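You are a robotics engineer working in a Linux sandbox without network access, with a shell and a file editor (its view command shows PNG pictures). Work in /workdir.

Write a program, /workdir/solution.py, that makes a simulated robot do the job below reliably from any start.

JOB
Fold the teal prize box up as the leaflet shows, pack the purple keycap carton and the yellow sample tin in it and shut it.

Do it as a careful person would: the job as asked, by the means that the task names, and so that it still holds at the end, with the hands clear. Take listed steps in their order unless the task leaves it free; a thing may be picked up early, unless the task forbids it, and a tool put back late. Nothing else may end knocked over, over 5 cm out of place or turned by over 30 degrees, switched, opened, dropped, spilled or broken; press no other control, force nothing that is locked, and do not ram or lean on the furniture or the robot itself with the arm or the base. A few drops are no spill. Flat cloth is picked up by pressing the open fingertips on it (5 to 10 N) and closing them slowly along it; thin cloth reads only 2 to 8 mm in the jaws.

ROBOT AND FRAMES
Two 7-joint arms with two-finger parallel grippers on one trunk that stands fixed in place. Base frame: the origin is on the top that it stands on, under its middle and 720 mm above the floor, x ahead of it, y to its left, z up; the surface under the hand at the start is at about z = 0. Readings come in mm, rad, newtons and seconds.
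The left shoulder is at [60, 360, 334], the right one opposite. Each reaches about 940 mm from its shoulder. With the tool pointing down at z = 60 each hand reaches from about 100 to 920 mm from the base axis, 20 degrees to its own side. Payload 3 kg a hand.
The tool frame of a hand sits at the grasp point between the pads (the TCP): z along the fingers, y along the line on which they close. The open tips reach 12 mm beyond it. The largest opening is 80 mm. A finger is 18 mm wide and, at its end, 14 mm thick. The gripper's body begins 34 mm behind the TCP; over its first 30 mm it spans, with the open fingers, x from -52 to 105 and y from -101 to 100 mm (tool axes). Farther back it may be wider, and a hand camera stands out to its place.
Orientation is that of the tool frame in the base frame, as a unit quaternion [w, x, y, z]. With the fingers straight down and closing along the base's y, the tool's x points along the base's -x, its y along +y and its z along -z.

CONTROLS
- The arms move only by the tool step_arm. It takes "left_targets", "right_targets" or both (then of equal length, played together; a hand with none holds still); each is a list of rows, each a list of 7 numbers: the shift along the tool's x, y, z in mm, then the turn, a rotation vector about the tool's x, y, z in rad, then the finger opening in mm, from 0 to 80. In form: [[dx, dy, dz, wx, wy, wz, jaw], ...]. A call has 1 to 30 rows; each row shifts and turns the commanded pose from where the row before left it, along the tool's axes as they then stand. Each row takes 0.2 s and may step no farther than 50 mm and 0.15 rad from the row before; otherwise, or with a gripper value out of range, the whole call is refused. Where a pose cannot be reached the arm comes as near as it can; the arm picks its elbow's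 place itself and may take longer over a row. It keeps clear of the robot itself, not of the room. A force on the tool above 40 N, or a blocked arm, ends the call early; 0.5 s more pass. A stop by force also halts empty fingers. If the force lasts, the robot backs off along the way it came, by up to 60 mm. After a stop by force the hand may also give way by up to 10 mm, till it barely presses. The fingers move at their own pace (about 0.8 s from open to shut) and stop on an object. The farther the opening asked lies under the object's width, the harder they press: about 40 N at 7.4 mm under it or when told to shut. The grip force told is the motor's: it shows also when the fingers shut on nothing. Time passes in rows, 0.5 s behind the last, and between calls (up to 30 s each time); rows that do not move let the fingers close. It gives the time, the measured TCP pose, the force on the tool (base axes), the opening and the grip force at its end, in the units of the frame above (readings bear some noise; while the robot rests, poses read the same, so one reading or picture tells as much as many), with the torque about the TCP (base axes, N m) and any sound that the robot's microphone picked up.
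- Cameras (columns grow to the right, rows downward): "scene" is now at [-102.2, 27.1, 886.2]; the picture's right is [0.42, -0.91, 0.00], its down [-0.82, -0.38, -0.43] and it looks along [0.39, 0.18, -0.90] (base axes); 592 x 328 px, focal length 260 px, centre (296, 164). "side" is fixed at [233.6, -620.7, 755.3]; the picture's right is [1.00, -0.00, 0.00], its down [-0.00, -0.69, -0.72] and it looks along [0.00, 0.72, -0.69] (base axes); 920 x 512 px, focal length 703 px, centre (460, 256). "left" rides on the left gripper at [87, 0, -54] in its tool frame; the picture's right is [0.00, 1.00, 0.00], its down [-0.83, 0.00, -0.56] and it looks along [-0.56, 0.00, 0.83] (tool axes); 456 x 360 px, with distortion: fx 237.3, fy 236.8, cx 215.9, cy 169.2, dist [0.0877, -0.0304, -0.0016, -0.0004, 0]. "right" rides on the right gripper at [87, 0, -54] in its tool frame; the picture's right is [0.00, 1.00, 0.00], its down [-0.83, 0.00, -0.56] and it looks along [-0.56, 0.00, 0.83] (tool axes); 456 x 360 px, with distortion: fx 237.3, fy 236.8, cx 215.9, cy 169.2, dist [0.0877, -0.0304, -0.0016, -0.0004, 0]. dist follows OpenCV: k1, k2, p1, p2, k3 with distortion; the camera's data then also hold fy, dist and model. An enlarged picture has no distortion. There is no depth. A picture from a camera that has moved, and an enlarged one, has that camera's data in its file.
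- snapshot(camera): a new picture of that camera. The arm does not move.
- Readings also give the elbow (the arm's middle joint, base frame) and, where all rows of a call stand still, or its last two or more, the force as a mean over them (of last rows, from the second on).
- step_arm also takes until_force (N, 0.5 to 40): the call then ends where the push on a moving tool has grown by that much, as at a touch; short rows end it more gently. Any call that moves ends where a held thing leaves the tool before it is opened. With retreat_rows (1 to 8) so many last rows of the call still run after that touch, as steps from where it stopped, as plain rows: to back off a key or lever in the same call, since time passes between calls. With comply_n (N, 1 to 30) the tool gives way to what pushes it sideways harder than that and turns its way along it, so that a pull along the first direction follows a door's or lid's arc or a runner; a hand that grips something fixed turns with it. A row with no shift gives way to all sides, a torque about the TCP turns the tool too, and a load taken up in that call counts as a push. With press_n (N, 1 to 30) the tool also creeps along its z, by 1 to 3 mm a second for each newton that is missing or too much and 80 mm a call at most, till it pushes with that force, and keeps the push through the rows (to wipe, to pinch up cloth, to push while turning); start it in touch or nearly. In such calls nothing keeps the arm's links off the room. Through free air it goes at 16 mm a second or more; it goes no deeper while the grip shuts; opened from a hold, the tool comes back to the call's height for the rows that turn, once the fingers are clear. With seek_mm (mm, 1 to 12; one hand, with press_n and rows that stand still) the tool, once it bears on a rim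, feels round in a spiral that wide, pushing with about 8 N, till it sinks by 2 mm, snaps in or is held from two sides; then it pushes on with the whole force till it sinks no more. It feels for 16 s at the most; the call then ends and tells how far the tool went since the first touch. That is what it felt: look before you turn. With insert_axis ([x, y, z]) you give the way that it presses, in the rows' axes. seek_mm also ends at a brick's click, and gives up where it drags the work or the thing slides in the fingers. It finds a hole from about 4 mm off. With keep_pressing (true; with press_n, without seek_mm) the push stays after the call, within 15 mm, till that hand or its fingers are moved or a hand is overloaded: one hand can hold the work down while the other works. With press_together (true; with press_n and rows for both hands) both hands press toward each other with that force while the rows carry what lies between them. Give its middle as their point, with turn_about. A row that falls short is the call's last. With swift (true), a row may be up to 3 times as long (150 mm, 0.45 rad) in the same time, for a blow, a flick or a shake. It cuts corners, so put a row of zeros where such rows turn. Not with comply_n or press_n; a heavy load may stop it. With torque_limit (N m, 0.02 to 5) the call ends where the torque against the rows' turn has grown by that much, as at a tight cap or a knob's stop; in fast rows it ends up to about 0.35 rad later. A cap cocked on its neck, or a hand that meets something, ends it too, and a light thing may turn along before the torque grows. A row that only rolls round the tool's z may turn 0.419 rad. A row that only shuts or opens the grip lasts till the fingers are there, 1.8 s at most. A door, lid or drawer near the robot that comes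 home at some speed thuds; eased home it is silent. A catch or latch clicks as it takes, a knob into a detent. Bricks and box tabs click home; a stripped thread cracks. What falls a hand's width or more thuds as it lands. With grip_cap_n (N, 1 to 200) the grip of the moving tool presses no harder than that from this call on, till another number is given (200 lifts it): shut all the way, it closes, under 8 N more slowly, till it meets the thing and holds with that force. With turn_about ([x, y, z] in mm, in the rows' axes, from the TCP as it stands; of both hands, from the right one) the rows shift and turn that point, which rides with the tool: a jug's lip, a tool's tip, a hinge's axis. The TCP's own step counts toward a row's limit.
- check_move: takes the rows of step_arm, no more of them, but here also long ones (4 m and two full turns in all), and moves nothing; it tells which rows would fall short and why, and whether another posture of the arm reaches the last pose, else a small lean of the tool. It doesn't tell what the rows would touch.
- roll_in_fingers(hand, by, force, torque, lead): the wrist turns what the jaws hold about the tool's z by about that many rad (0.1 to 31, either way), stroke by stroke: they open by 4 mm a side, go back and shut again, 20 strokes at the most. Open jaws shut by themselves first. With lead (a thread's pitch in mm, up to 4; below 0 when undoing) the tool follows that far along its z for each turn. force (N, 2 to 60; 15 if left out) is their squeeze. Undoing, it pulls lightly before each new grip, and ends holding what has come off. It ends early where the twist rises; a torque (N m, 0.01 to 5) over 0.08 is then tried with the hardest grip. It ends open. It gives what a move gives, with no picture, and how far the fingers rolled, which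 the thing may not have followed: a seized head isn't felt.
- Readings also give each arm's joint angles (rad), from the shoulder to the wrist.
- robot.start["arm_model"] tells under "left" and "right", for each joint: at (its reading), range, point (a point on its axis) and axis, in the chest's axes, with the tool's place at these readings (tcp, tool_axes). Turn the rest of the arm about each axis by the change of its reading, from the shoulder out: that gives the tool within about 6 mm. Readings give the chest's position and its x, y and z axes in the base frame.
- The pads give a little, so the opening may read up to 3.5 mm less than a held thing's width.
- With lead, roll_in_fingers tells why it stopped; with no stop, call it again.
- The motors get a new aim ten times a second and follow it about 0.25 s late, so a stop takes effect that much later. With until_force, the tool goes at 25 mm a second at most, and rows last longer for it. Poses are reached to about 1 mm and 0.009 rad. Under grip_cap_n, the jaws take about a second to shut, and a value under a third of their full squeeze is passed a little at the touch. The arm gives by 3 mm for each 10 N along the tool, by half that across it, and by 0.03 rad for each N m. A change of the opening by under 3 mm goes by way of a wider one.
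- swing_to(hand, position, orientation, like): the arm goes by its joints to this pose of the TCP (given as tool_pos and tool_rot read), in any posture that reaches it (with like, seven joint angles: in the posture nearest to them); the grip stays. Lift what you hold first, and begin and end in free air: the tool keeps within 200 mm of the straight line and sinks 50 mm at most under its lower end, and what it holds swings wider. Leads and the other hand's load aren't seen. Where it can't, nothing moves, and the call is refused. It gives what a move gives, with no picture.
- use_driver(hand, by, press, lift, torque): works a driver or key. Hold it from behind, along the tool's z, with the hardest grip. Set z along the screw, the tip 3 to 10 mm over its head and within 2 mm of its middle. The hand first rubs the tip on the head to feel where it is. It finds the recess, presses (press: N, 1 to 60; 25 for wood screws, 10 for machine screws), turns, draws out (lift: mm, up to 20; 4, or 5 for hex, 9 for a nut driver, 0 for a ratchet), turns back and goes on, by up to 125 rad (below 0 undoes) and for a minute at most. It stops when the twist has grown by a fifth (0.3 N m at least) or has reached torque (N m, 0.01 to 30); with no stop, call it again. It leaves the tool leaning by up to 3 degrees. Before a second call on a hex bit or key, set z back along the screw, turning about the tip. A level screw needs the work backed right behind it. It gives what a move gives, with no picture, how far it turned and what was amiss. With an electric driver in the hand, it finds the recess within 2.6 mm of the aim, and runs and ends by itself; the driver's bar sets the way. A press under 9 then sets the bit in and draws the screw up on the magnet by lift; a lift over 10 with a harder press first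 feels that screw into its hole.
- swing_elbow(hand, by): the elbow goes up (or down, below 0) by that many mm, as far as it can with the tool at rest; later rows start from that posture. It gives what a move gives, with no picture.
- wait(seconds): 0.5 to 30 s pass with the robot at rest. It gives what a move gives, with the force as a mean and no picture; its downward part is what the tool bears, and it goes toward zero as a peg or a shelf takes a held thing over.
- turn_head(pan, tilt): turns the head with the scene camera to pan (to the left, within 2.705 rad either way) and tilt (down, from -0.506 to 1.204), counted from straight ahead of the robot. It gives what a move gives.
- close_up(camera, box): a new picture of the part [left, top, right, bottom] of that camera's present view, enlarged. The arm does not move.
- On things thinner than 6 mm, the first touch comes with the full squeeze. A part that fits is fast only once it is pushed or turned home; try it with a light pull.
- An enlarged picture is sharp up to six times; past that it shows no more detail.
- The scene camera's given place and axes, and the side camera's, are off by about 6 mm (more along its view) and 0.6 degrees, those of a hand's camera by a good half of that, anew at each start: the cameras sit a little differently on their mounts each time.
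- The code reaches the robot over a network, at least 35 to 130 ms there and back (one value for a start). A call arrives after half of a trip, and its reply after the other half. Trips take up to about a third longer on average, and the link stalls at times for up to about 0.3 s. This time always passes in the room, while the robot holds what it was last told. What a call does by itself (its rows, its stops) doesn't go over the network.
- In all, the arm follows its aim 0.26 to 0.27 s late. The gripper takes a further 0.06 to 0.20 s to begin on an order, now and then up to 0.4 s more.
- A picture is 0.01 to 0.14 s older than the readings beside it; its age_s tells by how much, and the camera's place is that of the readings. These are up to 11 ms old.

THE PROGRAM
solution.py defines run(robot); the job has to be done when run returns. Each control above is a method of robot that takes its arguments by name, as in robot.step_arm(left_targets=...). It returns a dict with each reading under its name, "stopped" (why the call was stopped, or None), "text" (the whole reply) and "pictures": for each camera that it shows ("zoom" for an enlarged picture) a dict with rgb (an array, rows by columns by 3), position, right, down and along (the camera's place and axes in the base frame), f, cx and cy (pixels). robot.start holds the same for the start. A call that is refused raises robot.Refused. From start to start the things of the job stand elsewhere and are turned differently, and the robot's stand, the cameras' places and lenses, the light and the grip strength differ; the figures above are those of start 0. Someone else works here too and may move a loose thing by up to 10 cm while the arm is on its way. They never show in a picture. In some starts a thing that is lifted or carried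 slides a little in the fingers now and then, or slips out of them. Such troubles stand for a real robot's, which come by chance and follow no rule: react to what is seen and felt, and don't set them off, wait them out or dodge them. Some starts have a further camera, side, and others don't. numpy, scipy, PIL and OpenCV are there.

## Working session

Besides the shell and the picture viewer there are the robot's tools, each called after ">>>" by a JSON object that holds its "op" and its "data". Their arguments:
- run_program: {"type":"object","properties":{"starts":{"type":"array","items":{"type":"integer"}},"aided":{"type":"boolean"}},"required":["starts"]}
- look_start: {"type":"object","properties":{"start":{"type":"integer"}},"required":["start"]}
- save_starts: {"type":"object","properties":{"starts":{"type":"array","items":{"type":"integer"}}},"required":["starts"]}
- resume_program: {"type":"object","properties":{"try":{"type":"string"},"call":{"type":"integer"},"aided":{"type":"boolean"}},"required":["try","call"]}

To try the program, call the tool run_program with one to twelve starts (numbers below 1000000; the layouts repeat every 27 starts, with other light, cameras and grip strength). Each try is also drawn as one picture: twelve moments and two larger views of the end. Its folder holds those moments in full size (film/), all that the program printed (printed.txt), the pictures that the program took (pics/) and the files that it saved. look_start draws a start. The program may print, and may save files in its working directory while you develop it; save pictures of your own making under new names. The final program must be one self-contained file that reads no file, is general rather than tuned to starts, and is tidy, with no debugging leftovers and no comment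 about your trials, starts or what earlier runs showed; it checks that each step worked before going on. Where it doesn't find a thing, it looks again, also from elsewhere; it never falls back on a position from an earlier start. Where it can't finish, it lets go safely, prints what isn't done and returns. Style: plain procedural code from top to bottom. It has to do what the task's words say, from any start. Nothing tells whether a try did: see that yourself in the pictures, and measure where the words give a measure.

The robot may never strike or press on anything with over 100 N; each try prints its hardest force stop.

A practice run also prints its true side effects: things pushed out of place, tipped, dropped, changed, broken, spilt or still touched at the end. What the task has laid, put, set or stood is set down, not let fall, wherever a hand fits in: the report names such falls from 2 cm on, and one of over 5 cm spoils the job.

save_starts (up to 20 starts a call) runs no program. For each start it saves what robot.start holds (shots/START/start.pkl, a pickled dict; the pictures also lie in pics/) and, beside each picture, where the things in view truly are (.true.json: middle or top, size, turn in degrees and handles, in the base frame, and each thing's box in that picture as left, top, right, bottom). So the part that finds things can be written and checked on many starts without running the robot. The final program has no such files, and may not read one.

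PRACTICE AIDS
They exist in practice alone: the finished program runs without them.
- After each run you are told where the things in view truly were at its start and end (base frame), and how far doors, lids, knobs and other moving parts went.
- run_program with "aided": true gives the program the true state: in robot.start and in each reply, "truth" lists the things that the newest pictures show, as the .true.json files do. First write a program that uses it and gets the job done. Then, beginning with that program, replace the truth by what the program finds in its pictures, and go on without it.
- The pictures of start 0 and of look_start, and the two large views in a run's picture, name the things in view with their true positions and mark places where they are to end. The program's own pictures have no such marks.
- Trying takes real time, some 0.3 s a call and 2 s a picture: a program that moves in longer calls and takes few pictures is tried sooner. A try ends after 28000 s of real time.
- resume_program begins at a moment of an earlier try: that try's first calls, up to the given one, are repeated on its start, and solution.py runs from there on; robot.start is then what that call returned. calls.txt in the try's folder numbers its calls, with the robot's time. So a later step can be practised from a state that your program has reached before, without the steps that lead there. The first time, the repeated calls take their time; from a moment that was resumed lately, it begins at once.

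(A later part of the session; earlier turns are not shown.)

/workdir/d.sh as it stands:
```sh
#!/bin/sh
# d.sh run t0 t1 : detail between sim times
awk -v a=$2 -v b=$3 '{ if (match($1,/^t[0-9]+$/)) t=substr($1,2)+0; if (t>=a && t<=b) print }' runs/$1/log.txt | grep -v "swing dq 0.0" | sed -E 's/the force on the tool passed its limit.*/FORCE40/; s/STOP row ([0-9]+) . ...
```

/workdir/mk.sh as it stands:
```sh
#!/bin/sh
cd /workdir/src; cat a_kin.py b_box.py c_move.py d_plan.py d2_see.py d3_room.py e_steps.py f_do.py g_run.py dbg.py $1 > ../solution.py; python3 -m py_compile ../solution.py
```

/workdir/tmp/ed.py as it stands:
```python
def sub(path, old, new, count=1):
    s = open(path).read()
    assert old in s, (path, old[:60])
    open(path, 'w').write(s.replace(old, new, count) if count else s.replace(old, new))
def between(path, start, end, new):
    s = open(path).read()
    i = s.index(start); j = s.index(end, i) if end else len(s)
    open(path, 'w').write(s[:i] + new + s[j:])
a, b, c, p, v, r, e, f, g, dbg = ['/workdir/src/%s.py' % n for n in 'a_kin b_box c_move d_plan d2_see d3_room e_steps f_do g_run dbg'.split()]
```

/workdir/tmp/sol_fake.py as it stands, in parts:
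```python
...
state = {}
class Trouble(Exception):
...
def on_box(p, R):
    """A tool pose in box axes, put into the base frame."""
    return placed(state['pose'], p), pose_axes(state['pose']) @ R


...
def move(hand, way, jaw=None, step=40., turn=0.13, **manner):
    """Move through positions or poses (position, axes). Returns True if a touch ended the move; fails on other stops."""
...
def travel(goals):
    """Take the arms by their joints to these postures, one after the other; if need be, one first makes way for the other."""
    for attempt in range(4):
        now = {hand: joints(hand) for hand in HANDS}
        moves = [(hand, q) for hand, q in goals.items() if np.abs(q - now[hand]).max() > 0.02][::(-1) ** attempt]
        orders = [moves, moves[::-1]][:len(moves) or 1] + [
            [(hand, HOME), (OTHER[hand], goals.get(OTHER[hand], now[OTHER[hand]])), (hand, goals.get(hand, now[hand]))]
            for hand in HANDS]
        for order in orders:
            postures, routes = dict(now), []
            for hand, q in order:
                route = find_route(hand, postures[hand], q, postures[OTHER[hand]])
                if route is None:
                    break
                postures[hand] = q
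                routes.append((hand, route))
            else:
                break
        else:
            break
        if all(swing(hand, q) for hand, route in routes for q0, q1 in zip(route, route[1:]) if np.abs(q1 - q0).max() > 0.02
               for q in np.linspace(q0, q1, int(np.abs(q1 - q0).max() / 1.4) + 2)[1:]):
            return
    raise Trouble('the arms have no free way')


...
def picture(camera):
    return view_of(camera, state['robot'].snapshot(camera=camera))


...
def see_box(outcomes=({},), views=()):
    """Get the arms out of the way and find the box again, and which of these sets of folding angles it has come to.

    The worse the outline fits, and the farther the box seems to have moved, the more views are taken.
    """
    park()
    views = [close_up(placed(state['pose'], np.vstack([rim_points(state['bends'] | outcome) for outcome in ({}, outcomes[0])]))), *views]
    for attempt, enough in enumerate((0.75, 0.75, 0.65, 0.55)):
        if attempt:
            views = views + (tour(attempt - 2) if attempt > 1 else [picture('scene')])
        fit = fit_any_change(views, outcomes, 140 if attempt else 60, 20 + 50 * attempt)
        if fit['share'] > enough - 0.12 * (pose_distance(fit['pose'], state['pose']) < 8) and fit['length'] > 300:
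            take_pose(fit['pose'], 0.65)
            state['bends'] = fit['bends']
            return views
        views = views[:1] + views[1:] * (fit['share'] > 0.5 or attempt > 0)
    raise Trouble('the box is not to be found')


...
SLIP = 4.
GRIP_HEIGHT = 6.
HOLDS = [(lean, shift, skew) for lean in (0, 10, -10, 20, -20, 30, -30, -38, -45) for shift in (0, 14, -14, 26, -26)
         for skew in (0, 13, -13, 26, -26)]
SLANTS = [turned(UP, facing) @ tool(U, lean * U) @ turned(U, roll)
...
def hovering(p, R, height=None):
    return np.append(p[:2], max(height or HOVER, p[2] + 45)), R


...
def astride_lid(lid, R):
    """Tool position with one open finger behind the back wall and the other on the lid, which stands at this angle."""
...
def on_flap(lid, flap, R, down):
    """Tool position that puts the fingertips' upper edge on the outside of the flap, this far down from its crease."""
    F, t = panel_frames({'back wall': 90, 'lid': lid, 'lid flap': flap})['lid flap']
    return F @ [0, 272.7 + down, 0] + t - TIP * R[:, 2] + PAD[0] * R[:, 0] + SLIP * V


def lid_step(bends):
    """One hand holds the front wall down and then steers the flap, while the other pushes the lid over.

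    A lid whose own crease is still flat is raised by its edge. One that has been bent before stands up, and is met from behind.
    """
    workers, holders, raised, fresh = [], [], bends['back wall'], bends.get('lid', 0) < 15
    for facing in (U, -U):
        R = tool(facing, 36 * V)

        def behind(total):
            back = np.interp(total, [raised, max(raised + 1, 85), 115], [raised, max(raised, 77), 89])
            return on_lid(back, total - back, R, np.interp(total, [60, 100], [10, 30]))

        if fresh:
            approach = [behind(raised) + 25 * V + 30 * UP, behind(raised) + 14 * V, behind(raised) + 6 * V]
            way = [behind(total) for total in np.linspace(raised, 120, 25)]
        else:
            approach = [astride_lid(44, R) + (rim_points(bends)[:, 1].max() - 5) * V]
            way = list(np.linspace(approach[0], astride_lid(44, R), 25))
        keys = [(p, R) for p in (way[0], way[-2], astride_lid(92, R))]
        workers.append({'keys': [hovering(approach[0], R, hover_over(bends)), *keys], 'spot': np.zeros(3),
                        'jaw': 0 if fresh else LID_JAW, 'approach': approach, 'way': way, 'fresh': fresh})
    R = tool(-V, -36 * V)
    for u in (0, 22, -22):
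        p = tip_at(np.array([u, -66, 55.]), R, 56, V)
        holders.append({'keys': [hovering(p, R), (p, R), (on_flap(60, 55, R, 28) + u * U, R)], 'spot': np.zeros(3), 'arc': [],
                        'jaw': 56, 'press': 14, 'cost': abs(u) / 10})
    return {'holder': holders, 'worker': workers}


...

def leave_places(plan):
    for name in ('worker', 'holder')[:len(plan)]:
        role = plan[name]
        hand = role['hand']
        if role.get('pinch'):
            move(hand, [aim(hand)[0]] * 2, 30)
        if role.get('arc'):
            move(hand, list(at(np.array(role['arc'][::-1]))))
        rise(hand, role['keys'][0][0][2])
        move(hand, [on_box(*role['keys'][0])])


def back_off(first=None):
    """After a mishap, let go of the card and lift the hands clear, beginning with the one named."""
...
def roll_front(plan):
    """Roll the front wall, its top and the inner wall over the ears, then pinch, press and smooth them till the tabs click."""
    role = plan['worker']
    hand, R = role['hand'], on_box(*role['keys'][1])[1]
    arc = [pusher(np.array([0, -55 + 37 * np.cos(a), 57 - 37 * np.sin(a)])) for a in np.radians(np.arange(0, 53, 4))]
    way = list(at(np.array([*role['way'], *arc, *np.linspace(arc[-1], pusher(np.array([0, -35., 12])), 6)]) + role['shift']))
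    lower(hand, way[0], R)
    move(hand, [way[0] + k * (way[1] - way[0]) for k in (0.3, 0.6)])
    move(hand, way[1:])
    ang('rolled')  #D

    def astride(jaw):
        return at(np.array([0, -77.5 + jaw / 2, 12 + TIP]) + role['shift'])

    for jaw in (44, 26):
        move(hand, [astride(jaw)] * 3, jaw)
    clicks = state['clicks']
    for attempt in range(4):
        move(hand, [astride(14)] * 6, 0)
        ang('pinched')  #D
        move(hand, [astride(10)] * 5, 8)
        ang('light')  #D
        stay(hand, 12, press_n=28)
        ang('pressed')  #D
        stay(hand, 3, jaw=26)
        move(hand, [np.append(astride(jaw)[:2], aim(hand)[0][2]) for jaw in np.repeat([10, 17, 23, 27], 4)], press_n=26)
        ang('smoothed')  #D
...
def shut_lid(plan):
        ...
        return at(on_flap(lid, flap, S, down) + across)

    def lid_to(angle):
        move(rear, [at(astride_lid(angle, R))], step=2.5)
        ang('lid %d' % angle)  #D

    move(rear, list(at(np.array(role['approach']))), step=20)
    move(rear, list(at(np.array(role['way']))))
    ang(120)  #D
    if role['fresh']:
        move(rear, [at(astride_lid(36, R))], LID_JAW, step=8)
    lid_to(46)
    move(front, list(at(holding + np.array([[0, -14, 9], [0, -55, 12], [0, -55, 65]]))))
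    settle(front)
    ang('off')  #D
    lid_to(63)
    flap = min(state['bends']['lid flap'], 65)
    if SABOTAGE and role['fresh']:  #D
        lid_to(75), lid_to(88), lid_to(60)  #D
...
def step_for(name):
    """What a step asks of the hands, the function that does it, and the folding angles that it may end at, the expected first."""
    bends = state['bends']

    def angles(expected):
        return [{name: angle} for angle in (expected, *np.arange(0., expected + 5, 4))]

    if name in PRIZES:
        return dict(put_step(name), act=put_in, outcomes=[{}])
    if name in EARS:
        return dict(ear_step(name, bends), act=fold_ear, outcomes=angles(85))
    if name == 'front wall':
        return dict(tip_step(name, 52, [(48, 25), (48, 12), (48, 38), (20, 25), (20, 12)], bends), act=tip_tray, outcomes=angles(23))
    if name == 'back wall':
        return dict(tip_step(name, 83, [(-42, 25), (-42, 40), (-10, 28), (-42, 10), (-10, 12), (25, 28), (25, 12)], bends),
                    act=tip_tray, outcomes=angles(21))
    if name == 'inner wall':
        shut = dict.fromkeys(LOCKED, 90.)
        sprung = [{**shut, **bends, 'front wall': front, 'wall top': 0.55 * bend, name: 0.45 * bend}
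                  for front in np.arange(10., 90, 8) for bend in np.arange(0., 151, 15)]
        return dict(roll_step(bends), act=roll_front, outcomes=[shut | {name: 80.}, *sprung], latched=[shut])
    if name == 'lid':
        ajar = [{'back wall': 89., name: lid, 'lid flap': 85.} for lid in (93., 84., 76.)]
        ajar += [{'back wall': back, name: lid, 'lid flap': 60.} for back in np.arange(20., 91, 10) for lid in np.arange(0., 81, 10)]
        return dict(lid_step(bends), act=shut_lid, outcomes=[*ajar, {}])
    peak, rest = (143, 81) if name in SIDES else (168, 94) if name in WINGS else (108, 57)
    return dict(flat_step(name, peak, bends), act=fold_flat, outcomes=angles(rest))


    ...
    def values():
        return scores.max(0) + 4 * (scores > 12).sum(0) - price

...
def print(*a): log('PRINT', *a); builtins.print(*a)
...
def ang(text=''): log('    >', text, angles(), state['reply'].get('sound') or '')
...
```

```bash
cd /workdir && ./d.sh 076_start34 790 870 170 | head -90; ./d.sh 076_start47 1440 1512 170
```

```text
 t790 r [ 60.4 -238.1 23.4] e [ 0.4 -0.5 -0.1] F [-0.8 -0.9 0. ] j 57.7 
 t791 r [ 61.4 -233.8 25.8] e [ 1.4 -3.4 2.3] F [ 2.6 -8.5 4.2] j 56.6 
 t798 r [ 61.1 -98.6 103.2] e [ 1.1 -1.1 0.2] F [ 1.4 -3.8 -0.2] j 57.0 
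 t804 r [ 59.8 -69.3 47.2] e [-0.2 0.8 1.8] F [-0.3 1.9 4.7] j 57.9 
 t806 r [ 60.6 -77.7 24.7] e [0.6 0.8 0.5] F [-0.2 1.6 2.7] j 57.9 
 > rolled FW=90 IW=58 LBE=82 LFE=90 LS=90 RBE=82 RFE=90 RS=90 WT=98 @[[322, -201, 2], 2, 0] 
 t808 r [ 60.3 -56.1 24. ] e [ 0.3 -0.6 -0.2] F [-0.5 -2.1 0.4] j 44.4 
 t809 r [ 61. -65.6 25.2] e [ 1. -1.1 1. ] F [ 2.8 -2.6 -1.1] j 26.9 
 t811 r [ 60.6 -73.1 26.2] e [0. 0. 0.] F [-0.1 -3.2 -0.9] j 8.9 STOP row 6 FORCE40
PRINT inner wall: the right hand was stopped or fell short
 t812 r [ 60.9 -72.3 26.5] e [0.3 0.8 0.3] F [-0.7 -0.9 -0.4] j 44.1 
 t814 r [ 60.5 -72.9 105.5] e [-0.1 0.2 0.5] F [ 0.2 0.4 -0.1] j 44.1 
 t815 l [-89.5 52.7 44.6] e [-0. -0.5 -0.2] F [-0.4 -0.1 0.3] j 43.9 
 t816 l [-89.8 52.7 105.1] e [-0.3 -0.5 0.1] F [0.2 0.4 0.6] j 43.9 
LOOK 30 park pic 61 share 0.95 len 2814 moved [ 0.7 -0.9 0.5] err [ 0.2 1.1 -0.2] {'FW': (90, 87, 89.6), 'WT': (90, 90, 78.5), 'IW': (80, 80, 100.6), 'LS': (90, 92, 89.9)
PLAN inner wall 18 t 824.8 [ 320. -201.6 0.6] {'holder': ('left', ([0., 0., 0.]), ([ 0. , 0.9, -0.5]), ([ 0. , -0.5, -0.9])), 'worker': ('right', ([ 45., -55., 0.]), ([-1
 t831 l swing dq 0.12 e [ 0.1 0.9 -0.3] 
 t838 l [-89.3 54. 105.3] e [0.2 0. 0.3] F [-0.2 -0.3 -0.5] j 43.9 
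 t840 r [ 60.2 -79.9 124.1] e [ 0.2 -0.3 -0.1] F [0.3 1.1 0.6] j 58.0 
LOOK 31 hover pic 63 share 0.99 len 1498 moved [-1. -2.8 1.1] err [-1. -1.5 0.8] 
 t841 l [-88.9 65.4 66.4] e [ 0.6 -0.6 0.6] F [-0. -0.1 0.2] j 43.9 
 t842 l [-89.2 53.6 45.3] e [ 0.3 -0.4 0.3] F [0.7 0.9 0.1] j 43.9 
 t844 l [-89.3 53.6 45.3] e [ 0.2 -0.4 0.3] F [0.3 0.1 0.8] j 2.7 
 > pinched FW=90 IW=100 LBE=82 LFE=90 LS=90 RBE=82 RFE=90 RS=89 WT=79 @[[320, -202, 2], 1, 0] 
 t846 l [-89.1 53.5 45.2] e [ 0.4 -0.5 0. ] F [-3.1 4.4 21.2] j 2.7 
 t847 r [ 59.9 -79.3 99.2] e [-0.1 0.3 0. ] F [ 0.6 -0.2 -0.1] j 58.0 
 t848 r [ 59.9 -79.1 78.9] e [-0.1 0.5 -0.3] F [-0.3 -0.1 -0.7] j 58.0 
 t849 r [ 60. -72.1 74.6] e [0. 0.3 0.2] F [-1. -0.5 -0.2] j 58.0 
 t854 r [ 59.7 -79. 24.4] e [-0.3 -0.5 0.2] F [-0.4 0.2 -1.3] j 58.0 
 > rolled FW=90 IW=99 LBE=82 LFE=90 LS=90 RBE=82 RFE=90 RS=89 WT=80 @[[320, -203, 2], 1, 0] 
 t856 r [ 60. -56.1 24.5] e [-0. -0.6 0.3] F [-0.7 -0.4 -0.7] j 44.2 
 t857 r [ 59.9 -65. 24.6] e [-0.1 -0.5 0.4] F [-0.2 -0.2 0.5] j 26.0 ['heard: click, click']
 t858 r [ 60. -70.7 24.4] e [ 0. -0.2 0.2] F [-2.5 -0.5 -1. ] j 9.0 
 > pinched FW=90 IW=99 LBE=82 LFE=90 LS=90 RBE=82 RFE=90 RS=89 WT=81 @[[321, -201, 2], 2, 0] 
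 t860 r [ 59.3 -72.1 24.5] e [-0.7 0.4 0.3] F [-3.5 2.9 0.9] j 9.8 
 > light FW=90 IW=99 LBE=82 LFE=90 LS=90 RBE=82 RFE=90 RS=89 WT=81 @[[321, -202, 2], 2, 0] 
 t863 r [ 60.4 -72.4 21.7] e [0.4 0.1 0. ] F [-9.8 2.9 29.4] j 9.8 
 > pressed FW=90 IW=92 LBE=82 LFE=90 LS=90 RBE=82 RFE=90 RS=89 WT=89 @[[321, -202, 1], 2, 0] 
 t866 r [ 60.4 -72.4 22. ] e [0.4 0.1 0.3] F [-0.5 -0.2 0. ] j 26.2 
 t870 r [ 62.5 -67.4 21.5] e [ 2.5 -3.4 0. ] F [ -2.1 -13.6 25.6] j 26.2 
 > smoothed FW=91 IW=89 LBE=82 LFE=91 LS=90 RBE=82 RFE=91 RS=89 WT=90 @[[322, -201, 1], 2, 0] 
LOOK 58 park pic 100 share 0.97 len 2212 moved [ 2.7 -0.3 1.6] err [-0.1 -0.5 0. ] 
PLACE [320. 240. -30.] score 21 effort 279 room 34 free 1143 good 74
SLIDE left right side 12 [320. 240. -30.]
 t1451 l [ 88.7 0.5 104.9] e [-0.8 0.5 -0.1] F [-0.3 1.1 -0.7] j 40.3 
LOOK 59 hover pic 101 share 0.92 len 896 moved [ 2.1 -1. 0. ] err [ 1. -1.4 -0.5] 
 t1453 l [88.8 1. 70. ] e [-0.7 1. 0.5] F [ 0.6 -0.3 -0.9] j 40.3 
 t1454 l [89.1 0.7 46. ] e [-0.4 0.7 0.5] F [0.3 0.9 0.8] j 40.3 
 t1456 l [89.1 0.7 46. ] e [-0.4 0.7 0.5] F [ 0.5 0.1 -0.2] j 2.7 
 > pinched BW=20 FW=90 IW=94 LBE=85 LFE=90 LLW=95 LS=90 L=-2 LF=56 RBE=84 RFE=90 RLW=94 RS=90 WT=85 @[[182, 19, 2], -28, 0] 
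 t1460 l [104.9 260.3 46.1] e [0.1 0.8 0.6] F [ 0.5 0.6 -0.4] j 2.7 
 t1462 l [89.6 0.7 45.3] e [ 0.1 0.7 -0.2] F [0.7 0.2 0.1] j 29.5 
 t1463 l [ 90.7 0.7 105. ] e [1.2 0.7 0. ] F [-0.2 -0.7 0. ] j 29.5 
 > let go BW=20 FW=90 IW=94 LBE=85 LFE=90 LLW=95 LS=90 L=-2 LF=56 RBE=84 RFE=90 RLW=94 RS=90 WT=85 @[[321, 241, 2], -30, 0] 
LOOK 60 park pic 102 share 0.98 len 1512 moved [-0.9 2.5 0.6] err [-1.3 1.1 0.6] 
PLAN lid 21 t 1468.4 [320.3 241.7 -29.6] {'holder': ('right', ([0., 0., 0.]), ([ 0. , -0.8, -0.6]), ([ 0. , 0.6, -0.8])), 'worker': ('left', ([0., 0., 0.]), ([-1., 0., 0.
 t1476 r swing dq 0.10 e [-0.6 -0.3 -0.5] 
 t1481 r [ -0. -80.4 114.4] e [-0. -0.3 -0.5] F [0.5 0.7 0.2] j 56.3 
 t1482 l [ 0.5 302.5 136.6] e [0.5 0.2 0.6] F [ 0.1 -0.3 -0.2] j 0.0 
LOOK 61 hover pic 104 share 0.91 len 2632 moved [0.7 0.2 0.5] err [-0.2 0.5 0.9] 
 t1484 r [ -0.2 -80.4 94.4] e [-0.2 -0.3 0.5] F [-1.4 1.2 -0.2] j 56.3 
 t1485 r [ -0.2 -80.6 74. ] e [-0.2 -0.5 0.1] F [-0.6 0.9 0. ] j 56.3 
 t1488 r [ -0.1 -80.7 68.2] e [-0.1 -0.6 0. ] F [-0.4 -1.1 1.2] j 56.3 TOUCH 11
 t1489 r [ -0.4 -79.8 68.1] e [-0.4 0.4 0. ] F [-0.8 -2.5 14.1] j 56.3 
 t1491 l [ 0.5 283.4 52.4] e [0.5 0. 1. ] F [-0.1 0.6 0.5] j 0.0 
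 t1497 l [ 0.3 41.9 156. ] e [0.3 0.9 1.4] F [-0.4 0.9 0.2] j 0.0 
 > 120 BW=90 FW=90 IW=94 LBE=85 LFE=90 LLW=95 LS=90 L=28 LF=57 RBE=84 RFE=90 RLW=94 RS=89 WT=85 @[[321, 241, 2], -30, 0] 
 t1498 l [ 0.6 66.3 114.7] e [ 0.6 -0.2 1.7] F [0.7 1.2 1.7] j 55.6 
 t1501 l [ 0.8 66.6 93.5] e [0.8 0.1 2.2] F [-0.1 0.2 1.3] j 56.0 
 > lid 46 BW=90 FW=90 IW=94 LBE=90 LFE=90 LLW=95 LS=90 L=44 LF=57 RBE=90 RFE=90 RLW=94 RS=89 WT=85 @[[321, 242, 2], -30, 0] 
 t1502 r [ -0.2 -135.8 128.5] e [-0.2 -0.7 -6.4] F [-1.3 -0.6 -0.7] j 56.3 
 > off BW=90 FW=90 IW=94 LBE=90 LFE=90 LLW=95 LS=90 L=44 LF=57 RBE=90 RFE=90 RLW=94 RS=89 WT=85 @[[321, 242, 2], -30, 0] 
 t1505 l [ 0.7 67. 71.8] e [0.7 0.5 1.8] F [-0.1 0.4 2.5] j 56.0 
 > lid 63 BW=90 FW=90 IW=94 LBE=90 LFE=90 LLW=95 LS=90 L=60 LF=57 RBE=90 RFE=90 RLW=94 RS=89 WT=85 @[[321, 242, 2], -30, 0] 
 t1506 l [ 0.8 66.4 62.6] e [ 0.8 -0.1 2.4] F [-0.3 -0.5 2.5] j 56.3 
 > lid 75 BW=90 FW=90 IW=94 LBE=90 LFE=90 LLW=95 LS=90 L=71 LF=57 RBE=90 RFE=90 RLW=94 RS=89 WT=85 @[[321, 242, 2], -30, 0] 
 t1508 l [ 0.7 65.9 53.6] e [ 0.7 -0.6 2.7] F [-1.6 -0.9 3.9] j 56.2 
 > lid 88 BW=90 FW=90 IW=94 LBE=90 LFE=90 LLW=95 LS=90 L=84 LF=52 RBE=90 RFE=90 RLW=94 RS=89 WT=85 @[[321, 242, 2], -30, 0] 
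 t1510 l [ 0.4 66.7 74.4] e [0.4 0.1 1.7] F [ 1.5 -1. 0.7] j 55.8 
 > lid 60 BW=86 FW=90 IW=94 LBE=89 LFE=90 LLW=95 LS=90 L=60 LF=52 RBE=89 RFE=90 RLW=94 RS=89 WT=85 @[[318, 237, 2], -30, 0] 
PRINT lid: sabotage
 t1511 l [ 0.9 67.9 135.5] e [ 0.4 1.3 -0.5] F [ 0.3 0.3 -0.3] j 55.1 
```

```bash
cd /workdir && cp -r src tmp/src_ctx12a && PYTHONPATH=tmp python3 - <<'E'
from ed import *
sub(r,"""        views = views[:1] + views[1:] * (fit['share'] > 0.5 or attempt > 0)
""","""        if attempt == 0 and fit['share'] < 0.5:
            views = views[:1]
""")
sub(g,"""        leave_places(plan)
    except Trouble as why:
        print('%s: %s' % (name, why))
        back_off(plan['worker']['hand'])
    views = [picture(role['hand']) for role in plan.values()]
""","""        leave_places(plan)
    except Trouble as why:
        print('%s: %s' % (name, why))
        back_off(plan['worker']['hand'])
    views = [picture(role['hand']) for role in plan.values()]
""")
sub(g,"""        ajar += [{'back wall': back, name: lid, 'lid flap': 60.} for back in np.arange(20., 91, 10) for lid in np.arange(0., 81, 10)]
""","""        ajar += [{'back wall': back, name: lid, 'lid flap': 56.} for back in np.arange(26., 91, 8) for lid in np.arange(0., 81, 10)
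                 if back < 52 and lid < 55 or lid > 35]
""")
sub(f,"""    hand, R = role['hand'], on_box(*role['keys'][1])[1]
    arc = [pusher""","""    hand, R, clicks = role['hand'], on_box(*role['keys'][1])[1], state['clicks']
    arc = [pusher""")
sub(f,"""    clicks = state['clicks']
    for attempt in range(4):
        move(hand, [astride(14)]""","""    for attempt in range(4):
        move(hand, [astride(14)]""")
sub(f,"""    ang(120)  #D
""","""    ang(120)  #D
    state['bends'] = state['bends'] | SPRUNG_LID
""")
sub(e,"""GRIP_HEIGHT = 6.
""","""GRIP_HEIGHT = 6.
SPRUNG_LID = {'back wall': 42., 'lid': 40.}
""")
sub(e,"""        keys = [(p, R) for p in (way[0], way[-2], astride_lid(92, R))]""","""        keys = [(p, R) for p in (approach[0], way[0], way[-2], astride_lid(92, R))]""")
sub(e,"""        holders.append({'keys': [hovering(p, R), (p, R), (on_flap(60, 55, R, 28) + u * U, R)], 'spot': np.zeros(3), 'arc': [],
                        'jaw': 56, 'press': 14, 'cost': abs(u) / 10})""","""        keys = [(point, R) for point in (p, p + [0, -55, 12], p + [0, -55, 65], on_flap(60, 55, R, 28) + u * U)]
        holders.append({'keys': [hovering(p, R), *keys], 'spot': np.zeros(3), 'arc': [], 'jaw': 56, 'press': 14, 'cost': abs(u) / 10})""")
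E
./mk.sh; cat fk.sh; timeout 500 ./fk.sh 16 9 2>&1 | tail -30
```

```text
#!/bin/sh
export OMP_NUM_THREADS=1 OPENBLAS_NUM_THREADS=1
echo "$@" | tr ' ' '\n' | xargs -P2 -n1 python3 /workdir/fake.py 2>&1
9 sim 1147 calls 584 cpu 78: ~157 LS15 ~186 RS18 RBE20 ~173 LFE19 LBE18 RFE15 ~572 FW14 ~94 ~40 IW21 ~65 BW19 LLW19 ~270 RLW21 ~348 LF20 ~159 PKC22 (0, 0, 0) YST11 (0, 0, 0) ~126 L17 OK
16 sim 1056 calls 539 cpu 81: LS7 ~148 RS20 RBE20 ~213 LBE19 LFE19 RFE12 FW14 IW16 BW10 ~356 RLW21 ~199 LF19 ~193 LLW19 ~216 PKC22 (0, 14, 0) YST21 (-45, 0, -13) YST22 (0, 0, 0) ~195 L15 OK
```

>>> {"op": "run_program", "data": {"starts": [57,58,60,62,64,65,66,67], "aided": true}}

```text
start 57: the program ran to its end; ended at 1340 s after 715 calls; force stops 2, the hardest at 43 N; side effects: none; picture: runs/077_start57/film.png
truly, at the start (base frame, mm): teal prize box middle [189.0, 204.0, 2.0], turned 127.0 degrees; purple keycap carton middle [530.0, -47.0, 16.0], turned -171.0 degrees; teal prize box inside top [188.0, 203.0, 3.0], turned 127.0 degrees; yellow sample tin middle [449.0, -60.0, 16.0], turned -171.0 degrees; teal prize box inner wall middle [319.0, 302.0, 2.0], turned to 0.0 degrees (shut 90.0, open 0.0); orange t-shirt middle [432.0, -301.0, 28.0]; teal prize box wall top middle [296.0, 284.0, 2.0], turned to 0.0 degrees (shut 90.0, open 0.0); teal prize box left front ear middle [341.0, 173.0, 2.0], turned to -0.0 degrees (shut 90.0, open 0.0); teal prize box front wall middle [272.0, 267.0, 2.0], turned to -0.0 degrees (shut 90.0, open 0.0); teal prize box right front ear middle [202.0, 359.0, 2.0], turned to -0.0 degrees (shut 90.0, open 0.0)
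truly, at the end (base frame, mm): teal prize box middle [363.0, 182.0, 2.0], turned -11.0 degrees; purple keycap carton middle [326.0, 195.0, 12.0], turned 169.0 degrees; teal prize box inside top [364.0, 183.0, 3.0], turned -11.0 degrees; yellow sample tin middle [398.0, 181.0, 12.0], turned 169.0 degrees
truly, parts that move: teal prize box inner wall turns from 90 (shut) to 0 (open) degrees: 0 at the start, 0 to 109.5 on the way, 90.9 at the end; teal prize box wall top turns from 90 (shut) to 0 (open) degrees: 0 at the start, -0.6 to 96.9 on the way, 89.2 at the end; teal prize box left front ear turns from 90 (shut) to 0 (open) degrees: -0 at the start, -7.3 to 145.5 on the way, 89.6 at the end; teal prize box front wall turns from 90 (shut) to 0 (open) degrees: -0 at the start, -0.2 to 90.6 on the way, 89.5 at the end; teal prize box right front ear turns from 90 (shut) to 0 (open) degrees: -0 at the start, -6.9 to 143.3 on the way, 89.6 at the end; teal prize box left side turns from 90 (shut) to 0 (open) degrees: -0 at the start, -0.1 to 138.2 on the way, 91 at the end; teal prize box left back ear turns from 90 (shut) to 0 (open) degrees: 0 at the start, -7.2 to 145.3 on the way, 89.5 at the end; teal prize box back wall turns from 90 (shut) to 0 (open) degrees: 0 at the start, -1.7 to 90.5 on the way, 87.8 at the end
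lid: the right hand was stopped or fell short
lid: the left hand was stopped or fell short
The box is folded, packed and shut.

start 58: the program ran to its end; ended at 1488 s after 789 calls; force stops 1, the hardest at 40 N; side effects: none; picture: runs/077_start58/film.png
truly, at the start (base frame, mm): teal prize box middle [71.0, -196.0, 2.0], turned -91.0 degrees; purple keycap carton middle [84.0, 184.0, 16.0], turned -145.0 degrees; teal prize box inside top [73.0, -196.0, 3.0], turned -91.0 degrees; yellow sample tin middle [17.0, 137.0, 16.0], turned -145.0 degrees; leaflet middle [593.0, -144.0, 133.0], turned -89.0 degrees; teal t-shirt middle [556.0, -639.0, 28.0]; folded purple t-shirt middle [321.0, -631.0, 31.0], turned -89.0 degrees; folded purple t-shirt middle [314.0, -626.0, 10.0], turned -91.0 degrees; teal prize box right lid wing middle [274.0, -305.0, 2.0], turned to 0.0 degrees (shut 90.0, open 0.0); teal prize box lid flap middle [366.0, -202.0, 2.0], turned to -0.0 degrees (shut 90.0, open 0.0); teal prize box left lid wing middle [278.0, -95.0, 2.0], turned to 0.0 degrees (shut 90.0, open 0.0); teal prize box lid middle [273.0, -200.0, 2.0], turned to -0.0 degrees (shut 90.0, open 0.0); teal prize box right back ear middle [172.0, -314.0, 2.0], turned to 0.0 degrees (shut 90.0, open 0.0); orange t-shirt middle [308.0, 319.0, 28.0]
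truly, at the end (base frame, mm): teal prize box middle [361.0, -62.0, 2.0], turned -180.0 degrees; purple keycap carton middle [397.0, -65.0, 12.0], turned -180.0 degrees; teal prize box inside top [361.0, -64.0, 3.0], turned -180.0 degrees; yellow sample tin middle [326.0, -60.0, 12.0], turned 0.0 degrees; folded purple t-shirt middle [321.0, -631.0, 31.0], turned -89.0 degrees; folded purple t-shirt middle [314.0, -626.0, 10.0], turned -91.0 degrees
truly, parts that move: teal prize box right lid wing turns from 90 (shut) to 0 (open) degrees: 0 at the start, 0 to 160.1 on the way, 94 at the end; teal prize box lid flap turns from 90 (shut) to 0 (open) degrees: -0 at the start, -0 to 104.2 on the way, 83.8 at the end; teal prize box left lid wing turns from 90 (shut) to 0 (open) degrees: 0 at the start, -0.1 to 160.7 on the way, 94.4 at the end; teal prize box lid turns from 90 (shut) to 0 (open) degrees: -0 at the start, -1.2 to 94.9 on the way, 94.9 at the end; teal prize box right back ear turns from 90 (shut) to 0 (open) degrees: 0 at the start, -6.5 to 145.4 on the way, 89.5 at the end; teal prize box left back ear turns from 90 (shut) to 0 (open) degrees: 0 at the start, -7.1 to 144.9 on the way, 89.5 at the end; teal prize box back wall turns from 90 (shut) to 0 (open) degrees: -0 at the start, -1.6 to 90.5 on the way, 87.8 at the end; teal prize box left side turns from 90 (shut) to 0 (open) degrees: -0 at the start, -0 to 138.1 on the way, 89.7 at the end
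purple keycap carton: the right arm did not get to its place
The box is folded, packed and shut.

start 60: the program ran to its end; ended at 1324 s after 702 calls; force stops 0; side effects: none; picture: runs/077_start60/film.png
truly, at the start (base frame, mm): teal prize box middle [197.0, 172.0, 2.0], turned 144.0 degrees; purple keycap carton middle [399.0, 31.0, 16.0], turned -42.0 degrees; teal prize box inside top [196.0, 171.0, 3.0], turned 144.0 degrees; yellow sample tin middle [461.0, -23.0, 16.0], turned -42.0 degrees; prizes board middle [421.0, -4.0, 4.0], turned -42.0 degrees; orange t-shirt middle [361.0, -231.0, 28.0]; teal prize box left side middle [290.0, 103.0, 2.0], turned to -0.0 degrees (shut 90.0, open 0.0); teal prize box left front ear middle [351.0, 186.0, 2.0], turned to -0.0 degrees (shut 90.0, open 0.0); teal prize box inner wall middle [293.0, 303.0, 2.0], turned to 0.0 degrees (shut 90.0, open 0.0); teal prize box left back ear middle [229.0, 21.0, 2.0], turned to 0.0 degrees (shut 90.0, open 0.0); teal prize box wall top middle [276.0, 279.0, 2.0], turned to 0.0 degrees (shut 90.0, open 0.0); teal prize box front wall middle [258.0, 255.0, 2.0], turned to -0.0 degrees (shut 90.0, open 0.0); teal prize box left lid wing middle [160.0, -55.0, 2.0], turned to 0.0 degrees (shut 90.0, open 0.0)
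truly, at the end (base frame, mm): teal prize box middle [303.0, 282.0, 2.0], turned -30.0 degrees; purple keycap carton middle [278.0, 307.0, 12.0], turned 150.0 degrees; teal prize box inside top [304.0, 284.0, 3.0], turned -30.0 degrees; yellow sample tin middle [333.0, 269.0, 12.0], turned 151.0 degrees
truly, parts that move: teal prize box left side turns from 90 (shut) to 0 (open) degrees: -0 at the start, -0.1 to 138.3 on the way, 89.7 at the end; teal prize box left front ear turns from 90 (shut) to 0 (open) degrees: -0 at the start, -7.4 to 145.4 on the way, 89.6 at the end; teal prize box inner wall turns from 90 (shut) to 0 (open) degrees: 0 at the start, 0 to 108 on the way, 90.3 at the end; teal prize box left back ear turns from 90 (shut) to 0 (open) degrees: 0 at the start, -7.4 to 143.5 on the way, 89.5 at the end; teal prize box wall top turns from 90 (shut) to 0 (open) degrees: 0 at the start, -0.7 to 96.5 on the way, 90 at the end; teal prize box front wall turns from 90 (shut) to 0 (open) degrees: -0 at the start, -0.2 to 90.7 on the way, 89.5 at the end; teal prize box left lid wing turns from 90 (shut) to 0 (open) degrees: 0 at the start, -0.1 to 160.6 on the way, 94 at the end; teal prize box right front ear turns from 90 (shut) to 0 (open) degrees: -0 at the start, -6.3 to 143.6 on the way, 89.6 at the end
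right lid wing: the arms have no free way
yellow sample tin: the left arm did not get to its place
The box is folded, packed and shut.

start 62: the program ran to its end; ended at 139 s after 71 calls; force stops 0; side effects: none; picture: runs/077_start62/film.png
truly, at the start (base frame, mm): teal prize box middle [122.0, -180.0, 2.0], turned -68.0 degrees; purple keycap carton middle [6.0, 181.0, 16.0], turned -5.0 degrees; teal prize box inside top [123.0, -179.0, 3.0], turned -68.0 degrees; yellow sample tin middle [88.0, 174.0, 16.0], turned -5.0 degrees; leaflet middle [581.0, -122.0, 133.0], turned -85.0 degrees; folded purple t-shirt middle [321.0, -631.0, 31.0], turned -89.0 degrees; teal t-shirt middle [556.0, -639.0, 28.0]; teal prize box lid flap middle [396.0, -72.0, 2.0], turned to -0.0 degrees (shut 90.0, open 0.0); folded purple t-shirt middle [314.0, -626.0, 10.0], turned -91.0 degrees; teal prize box lid middle [309.0, -106.0, 2.0], turned to 0.0 degrees (shut 90.0, open 0.0); teal prize box left lid wing middle [273.0, -7.0, 2.0], turned to 0.0 degrees (shut 90.0, open 0.0); teal prize box right lid wing middle [351.0, -203.0, 2.0], turned to 0.0 degrees (shut 90.0, open 0.0)
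truly, at the end (base frame, mm): teal prize box middle [127.0, -152.0, 2.0], turned -171.0 degrees; purple keycap carton middle [6.0, 181.0, 16.0], turned -5.0 degrees; teal prize box inside top [127.0, -154.0, 3.0], turned -171.0 degrees; yellow sample tin middle [88.0, 174.0, 16.0], turned -5.0 degrees; teal prize box left lid wing middle [261.0, -339.0, 2.0], turned to 0.0 degrees (shut 90.0, open 0.0); teal prize box lid middle [157.0, -351.0, 2.0], turned to 0.0 degrees (shut 90.0, open 0.0); teal prize box left back ear middle [257.0, -236.0, 2.0], turned to 0.0 degrees (shut 90.0, open 0.0); teal prize box lid flap middle [171.0, -444.0, 2.0], turned to 0.3 degrees (shut 90.0, open 0.0); teal prize box back wall middle [142.0, -254.0, 2.0], turned to -0.0 degrees (shut 90.0, open 0.0); teal prize box right lid wing middle [53.0, -370.0, 2.0], turned to 0.0 degrees (shut 90.0, open 0.0); teal prize box left side middle [241.0, -135.0, 2.0], turned to 0.1 degrees (shut 90.0, open 0.0); teal prize box right back ear middle [27.0, -271.0, 2.0], turned to -0.0 degrees (shut 90.0, open 0.0); folded purple t-shirt middle [314.0, -626.0, 10.0], turned -91.0 degrees; folded purple t-shirt middle [321.0, -631.0, 31.0], turned -89.0 degrees; teal prize box right side middle [12.0, -170.0, 2.0], turned to 0.0 degrees (shut 90.0, open 0.0); teal prize box left front ear middle [226.0, -34.0, 2.0], turned to 0.0 degrees (shut 90.0, open 0.0)
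truly, parts that move: teal prize box lid flap turns from 90 (shut) to 0 (open) degrees: -0 at the start, -0 to 0.3 on the way, 0.3 at the end; teal prize box lid turns from 90 (shut) to 0 (open) degrees: 0 at the start, 0 to 0.1 on the way, 0 at the end; teal prize box left lid wing turns from 90 (shut) to 0 (open) degrees: 0 at the start, 0 to 0 on the way, 0 at the end; teal prize box right lid wing turns from 90 (shut) to 0 (open) degrees: 0 at the start, 0 to 0.1 on the way, 0 at the end; teal prize box left back ear turns from 90 (shut) to 0 (open) degrees: 0 at the start, 0 to 0 on the way, 0 at the end; teal prize box back wall turns from 90 (shut) to 0 (open) degrees: 0 at the start, 0 to 0 on the way, -0 at the end; teal prize box left side turns from 90 (shut) to 0 (open) degrees: -0 at the start, -0 to 0.1 on the way, 0.1 at the end; teal prize box right back ear turns from 90 (shut) to 0 (open) degrees: 0 at the start, 0 to 0 on the way, -0 at the end
sliding the box: the left hand was stopped or fell short
Not finished, since the left hand was stopped or fell short. Not done: left side, right side, left front ear, right front ear, left back ear, right back ear, front wall, inner wall, back wall, left lid wing, right lid wing, lid flap, purple keycap carton, yellow sample tin, lid.
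The arms could not be put away, since the left hand was stopped or fell short.

start 64: the program ran to its end; ended at 1173 s after 616 calls; force stops 4, the hardest at 48 N; side effects: none; picture: runs/077_start64/film.png
truly, at the start (base frame, mm): teal prize box middle [97.0, -170.0, 2.0], turned -103.0 degrees; purple keycap carton middle [42.0, 192.0, 16.0], turned 11.0 degrees; teal prize box inside top [99.0, -170.0, 3.0], turned -103.0 degrees; yellow sample tin middle [122.0, 207.0, 16.0], turned 11.0 degrees; leaflet middle [617.0, -123.0, 133.0], turned -86.0 degrees; folded purple t-shirt middle [371.0, -681.0, 31.0], turned -89.0 degrees; teal t-shirt middle [606.0, -689.0, 28.0]; teal prize box lid flap middle [384.0, -236.0, 2.0], turned to -0.0 degrees (shut 90.0, open 0.0); folded purple t-shirt middle [364.0, -676.0, 10.0], turned -91.0 degrees; teal prize box right lid wing middle [273.0, -319.0, 2.0], turned to 0.0 degrees (shut 90.0, open 0.0); orange t-shirt middle [358.0, 269.0, 28.0]; teal prize box lid middle [293.0, -215.0, 2.0], turned to -0.0 degrees (shut 90.0, open 0.0); teal prize box right back ear middle [171.0, -306.0, 2.0], turned to 0.0 degrees (shut 90.0, open 0.0)
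truly, at the end (base frame, mm): teal prize box middle [343.0, -202.0, 2.0], turned 31.0 degrees; purple keycap carton middle [42.0, 192.0, 16.0], turned 11.0 degrees; teal prize box inside top [342.0, -200.0, 3.0], turned 31.0 degrees; yellow sample tin middle [122.0, 207.0, 16.0], turned 11.0 degrees; folded purple t-shirt middle [371.0, -681.0, 31.0], turned -89.0 degrees; folded purple t-shirt middle [364.0, -676.0, 10.0], turned -91.0 degrees
truly, parts that move: teal prize box lid flap turns from 90 (shut) to 0 (open) degrees: -0 at the start, -0 to 0.2 on the way, 0.2 at the end; teal prize box right lid wing turns from 90 (shut) to 0 (open) degrees: 0 at the start, 0 to 1.4 on the way, 1.3 at the end; teal prize box lid turns from 90 (shut) to 0 (open) degrees: -0 at the start, -0.5 to 0.2 on the way, -0 at the end; teal prize box right back ear turns from 90 (shut) to 0 (open) degrees: 0 at the start, -3.8 to 143.4 on the way, 82 at the end; teal prize box left lid wing turns from 90 (shut) to 0 (open) degrees: 0 at the start, 0 to 1.3 on the way, 1.1 at the end; teal prize box left back ear turns from 90 (shut) to 0 (open) degrees: 0 at the start, -5.4 to 145.5 on the way, 70.8 at the end; teal prize box left side turns from 90 (shut) to 0 (open) degrees: -0 at the start, -0.1 to 137.3 on the way, 81.3 at the end; teal prize box back wall turns from 90 (shut) to 0 (open) degrees: -0 at the start, -1.6 to 2 on the way, 0 at the end
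inner wall: the right hand was stopped or fell short
inner wall: the right hand was stopped or fell short
inner wall: the right hand was stopped or fell short
inner wall: the right hand was stopped or fell short
inner wall: the right hand was stopped or fell short
Not finished, since a step would not work. Not done: inner wall, back wall, left lid wing, right lid wing, lid flap, purple keycap carton, yellow sample tin, lid.

start 65: the program ran to its end; ended at 1400 s after 750 calls; force stops 0; side effects: none; picture: runs/077_start65/film.png
truly, at the start (base frame, mm): teal prize box middle [103.0, 153.0, 2.0], turned 26.0 degrees; purple keycap carton middle [461.0, -51.0, 16.0], turned 85.0 degrees; teal prize box inside top [103.0, 155.0, 3.0], turned 26.0 degrees; yellow sample tin middle [468.0, 31.0, 16.0], turned 85.0 degrees; prizes board middle [477.0, -12.0, 4.0], turned 85.0 degrees
truly, at the end (base frame, mm): teal prize box middle [321.0, 202.0, 2.0], turned -10.0 degrees; purple keycap carton middle [285.0, 209.0, 12.0], turned -10.0 degrees; teal prize box inside top [322.0, 203.0, 3.0], turned -10.0 degrees; yellow sample tin middle [356.0, 202.0, 12.0], turned -10.0 degrees
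truly, parts that move: teal prize box right front ear turns from 90 (shut) to 0 (open) degrees: -0 at the start, -1.2 to 142.8 on the way, 89.6 at the end; teal prize box right side turns from 90 (shut) to 0 (open) degrees: -0 at the start, -0 to 134.9 on the way, 89.7 at the end; teal prize box front wall turns from 90 (shut) to 0 (open) degrees: -0 at the start, -0.1 to 90.7 on the way, 89.5 at the end; teal prize box wall top turns from 90 (shut) to 0 (open) degrees: 0 at the start, -0.7 to 96.9 on the way, 90.1 at the end; teal prize box inner wall turns from 90 (shut) to 0 (open) degrees: 0 at the start, 0 to 109.1 on the way, 90.3 at the end; teal prize box right back ear turns from 90 (shut) to 0 (open) degrees: 0 at the start, -1.2 to 144.8 on the way, 89.5 at the end; teal prize box left front ear turns from 90 (shut) to 0 (open) degrees: -0 at the start, -11.2 to 142.8 on the way, 89.6 at the end; teal prize box back wall turns from 90 (shut) to 0 (open) degrees: 0 at the start, -1.6 to 90.5 on the way, 87.8 at the end
The box is folded, packed and shut.

start 66: the program ran to its end; ended at 621 s after 322 calls; force stops 1, the hardest at 41 N; side effects: prize box leaflet on the floor; prize box right side is still touched; picture: runs/077_start66/film.png
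truly, at the start (base frame, mm): teal prize box middle [190.0, -155.0, 2.0], turned -60.0 degrees; purple keycap carton middle [29.0, 187.0, 16.0], turned 18.0 degrees; teal prize box inside top [192.0, -154.0, 3.0], turned -60.0 degrees; yellow sample tin middle [107.0, 211.0, 16.0], turned 18.0 degrees; leaflet middle [648.0, -129.0, 133.0], turned -90.0 degrees; teal t-shirt middle [606.0, -589.0, 28.0]; teal prize box lid flap middle [446.0, -9.0, 2.0], turned to -0.0 degrees (shut 90.0, open 0.0); folded purple t-shirt middle [371.0, -581.0, 31.0], turned -89.0 degrees; teal prize box right lid wing middle [420.0, -145.0, 2.0], turned to 0.0 degrees (shut 90.0, open 0.0); teal prize box right back ear middle [337.0, -205.0, 2.0], turned to 0.0 degrees (shut 90.0, open 0.0); folded purple t-shirt middle [364.0, -576.0, 10.0], turned -91.0 degrees
truly, at the end (base frame, mm): teal prize box middle [299.0, 732.0, 294.0], turned 111.0 degrees; purple keycap carton middle [29.0, 187.0, 16.0], turned 18.0 degrees; yellow sample tin middle [107.0, 211.0, 16.0], turned 18.0 degrees; teal prize box right back ear middle [241.0, 739.0, 399.0], turned to 84.1 degrees (shut 90.0, open 0.0); teal prize box right side middle [280.0, 805.0, 372.0], turned to 50.8 degrees (shut 90.0, open 0.0); teal prize box right front ear middle [355.0, 826.0, 344.0], turned to 82.5 degrees (shut 90.0, open 0.0); teal prize box back wall middle [222.0, 674.0, 331.0], turned to -2.1 degrees (shut 90.0, open 0.0); teal prize box right lid wing middle [113.0, 697.0, 425.0], turned to 0.2 degrees (shut 90.0, open 0.0); teal prize box left back ear middle [281.0, 629.0, 306.0], turned to 84.3 degrees (shut 90.0, open 0.0); teal prize box front wall middle [375.0, 791.0, 257.0], turned to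 0.2 degrees (shut 90.0, open 0.0); teal prize box lid middle [146.0, 620.0, 362.0], turned to -0.9 degrees (shut 90.0, open 0.0); teal prize box left side middle [342.0, 652.0, 257.0], turned to 79.3 degrees (shut 90.0, open 0.0); teal prize box wall top middle [398.0, 808.0, 247.0], turned to 10.8 degrees (shut 90.0, open 0.0); teal prize box inner wall middle [423.0, 822.0, 241.0], turned to 0.9 degrees (shut 90.0, open 0.0); teal prize box left front ear middle [418.0, 711.0, 220.0], turned to -0.9 degrees (shut 90.0, open 0.0); teal prize box left lid wing middle [179.0, 537.0, 310.0], turned to 28.3 degrees (shut 90.0, open 0.0)
truly, parts that move: teal prize box lid flap turns from 90 (shut) to 0 (open) degrees: -0 at the start, -0 to 0.2 on the way, 0.1 at the end; teal prize box right lid wing turns from 90 (shut) to 0 (open) degrees: 0 at the start, 0 to 0.2 on the way, 0.2 at the end; teal prize box right back ear turns from 90 (shut) to 0 (open) degrees: 0 at the start, -9.4 to 144.5 on the way, 84.1 at the end; teal prize box lid turns from 90 (shut) to 0 (open) degrees: 0 at the start, -1 to 0.4 on the way, -0.9 at the end; teal prize box back wall turns from 90 (shut) to 0 (open) degrees: 0 at the start, -2.1 to 0.1 on the way, -2.1 at the end; teal prize box right side turns from 90 (shut) to 0 (open) degrees: -0 at the start, -0 to 139.2 on the way, 50.8 at the end; teal prize box left lid wing turns from 90 (shut) to 0 (open) degrees: 0 at the start, 0 to 28.3 on the way, 28.3 at the end; teal prize box left back ear turns from 90 (shut) to 0 (open) degrees: 0 at the start, -3.8 to 145.3 on the way, 84.3 at the end
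left front ear: the arms have no free way
front wall: the left hand was stopped or fell short
Not finished, since the box is not to be found. Not done: front wall, inner wall, back wall, left lid wing, right lid wing, lid flap, purple keycap carton, yellow sample tin, lid.

start 67: the program ran to its end; ended at 1269 s after 662 calls; force stops 0; side effects: none; picture: runs/077_start67/film.png
truly, at the start (base frame, mm): teal prize box middle [217.0, -172.0, 2.0], turned 167.0 degrees; purple keycap carton middle [123.0, 97.0, 16.0], turned 75.0 degrees; teal prize box inside top [216.0, -174.0, 3.0], turned 167.0 degrees; yellow sample tin middle [144.0, 177.0, 16.0], turned 75.0 degrees; leaflet middle [609.0, -193.0, 133.0], turned -86.0 degrees; teal prize box left back ear middle [306.0, -299.0, 2.0], turned to 0.0 degrees (shut 90.0, open 0.0); teal prize box left lid wing middle [272.0, -395.0, 2.0], turned to 0.0 degrees (shut 90.0, open 0.0); teal t-shirt middle [606.0, -689.0, 28.0]; folded purple t-shirt middle [371.0, -681.0, 31.0], turned -89.0 degrees; teal prize box left side middle [330.0, -199.0, 2.0], turned to -0.0 degrees (shut 90.0, open 0.0); folded purple t-shirt middle [364.0, -676.0, 10.0], turned -91.0 degrees; orange t-shirt middle [358.0, 269.0, 28.0]; teal prize box left front ear middle [354.0, -99.0, 2.0], turned to -0.0 degrees (shut 90.0, open 0.0); teal prize box lid middle [170.0, -368.0, 2.0], turned to 0.0 degrees (shut 90.0, open 0.0); teal prize box back wall middle [193.0, -273.0, 2.0], turned to 0.0 degrees (shut 90.0, open 0.0)
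truly, at the end (base frame, mm): teal prize box middle [338.0, -139.0, 2.0], turned 80.0 degrees; purple keycap carton middle [148.0, 117.0, 16.0], turned 73.0 degrees; teal prize box inside top [336.0, -139.0, 3.0], turned 80.0 degrees; yellow sample tin middle [144.0, 178.0, 16.0], turned 75.0 degrees; folded purple t-shirt middle [371.0, -681.0, 31.0], turned -89.0 degrees; folded purple t-shirt middle [364.0, -676.0, 10.0], turned -91.0 degrees
truly, parts that move: teal prize box left back ear turns from 90 (shut) to 0 (open) degrees: 0 at the start, -6.3 to 145.8 on the way, 84.3 at the end; teal prize box left lid wing turns from 90 (shut) to 0 (open) degrees: 0 at the start, 0 to 159.7 on the way, 94.8 at the end; teal prize box left side turns from 90 (shut) to 0 (open) degrees: -0 at the start, -0 to 137.7 on the way, 89.7 at the end; teal prize box left front ear turns from 90 (shut) to 0 (open) degrees: -0 at the start, -6.3 to 140.9 on the way, 89.6 at the end; teal prize box lid turns from 90 (shut) to 0 (open) degrees: 0 at the start, -1.3 to 0.1 on the way, -0.9 at the end; teal prize box back wall turns from 90 (shut) to 0 (open) degrees: 0 at the start, -1.7 to 80.9 on the way, 23.4 at the end; teal prize box right side turns from 90 (shut) to 0 (open) degrees: -0 at the start, -0 to 136.5 on the way, 89.1 at the end; teal prize box front wall turns from 90 (shut) to 0 (open) degrees: -0 at the start, -0.1 to 90.6 on the way, 89.5 at the end
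purple keycap carton: the purple keycap carton has been moved
purple keycap carton: the fingers are not beside the purple keycap carton
purple keycap carton: the fingers are not beside the purple keycap carton
purple keycap carton: the fingers are not beside the purple keycap carton
purple keycap carton: the fingers are not beside the purple keycap carton
Not finished, since a step would not work. Not done: purple keycap carton, yellow sample tin, lid.
```

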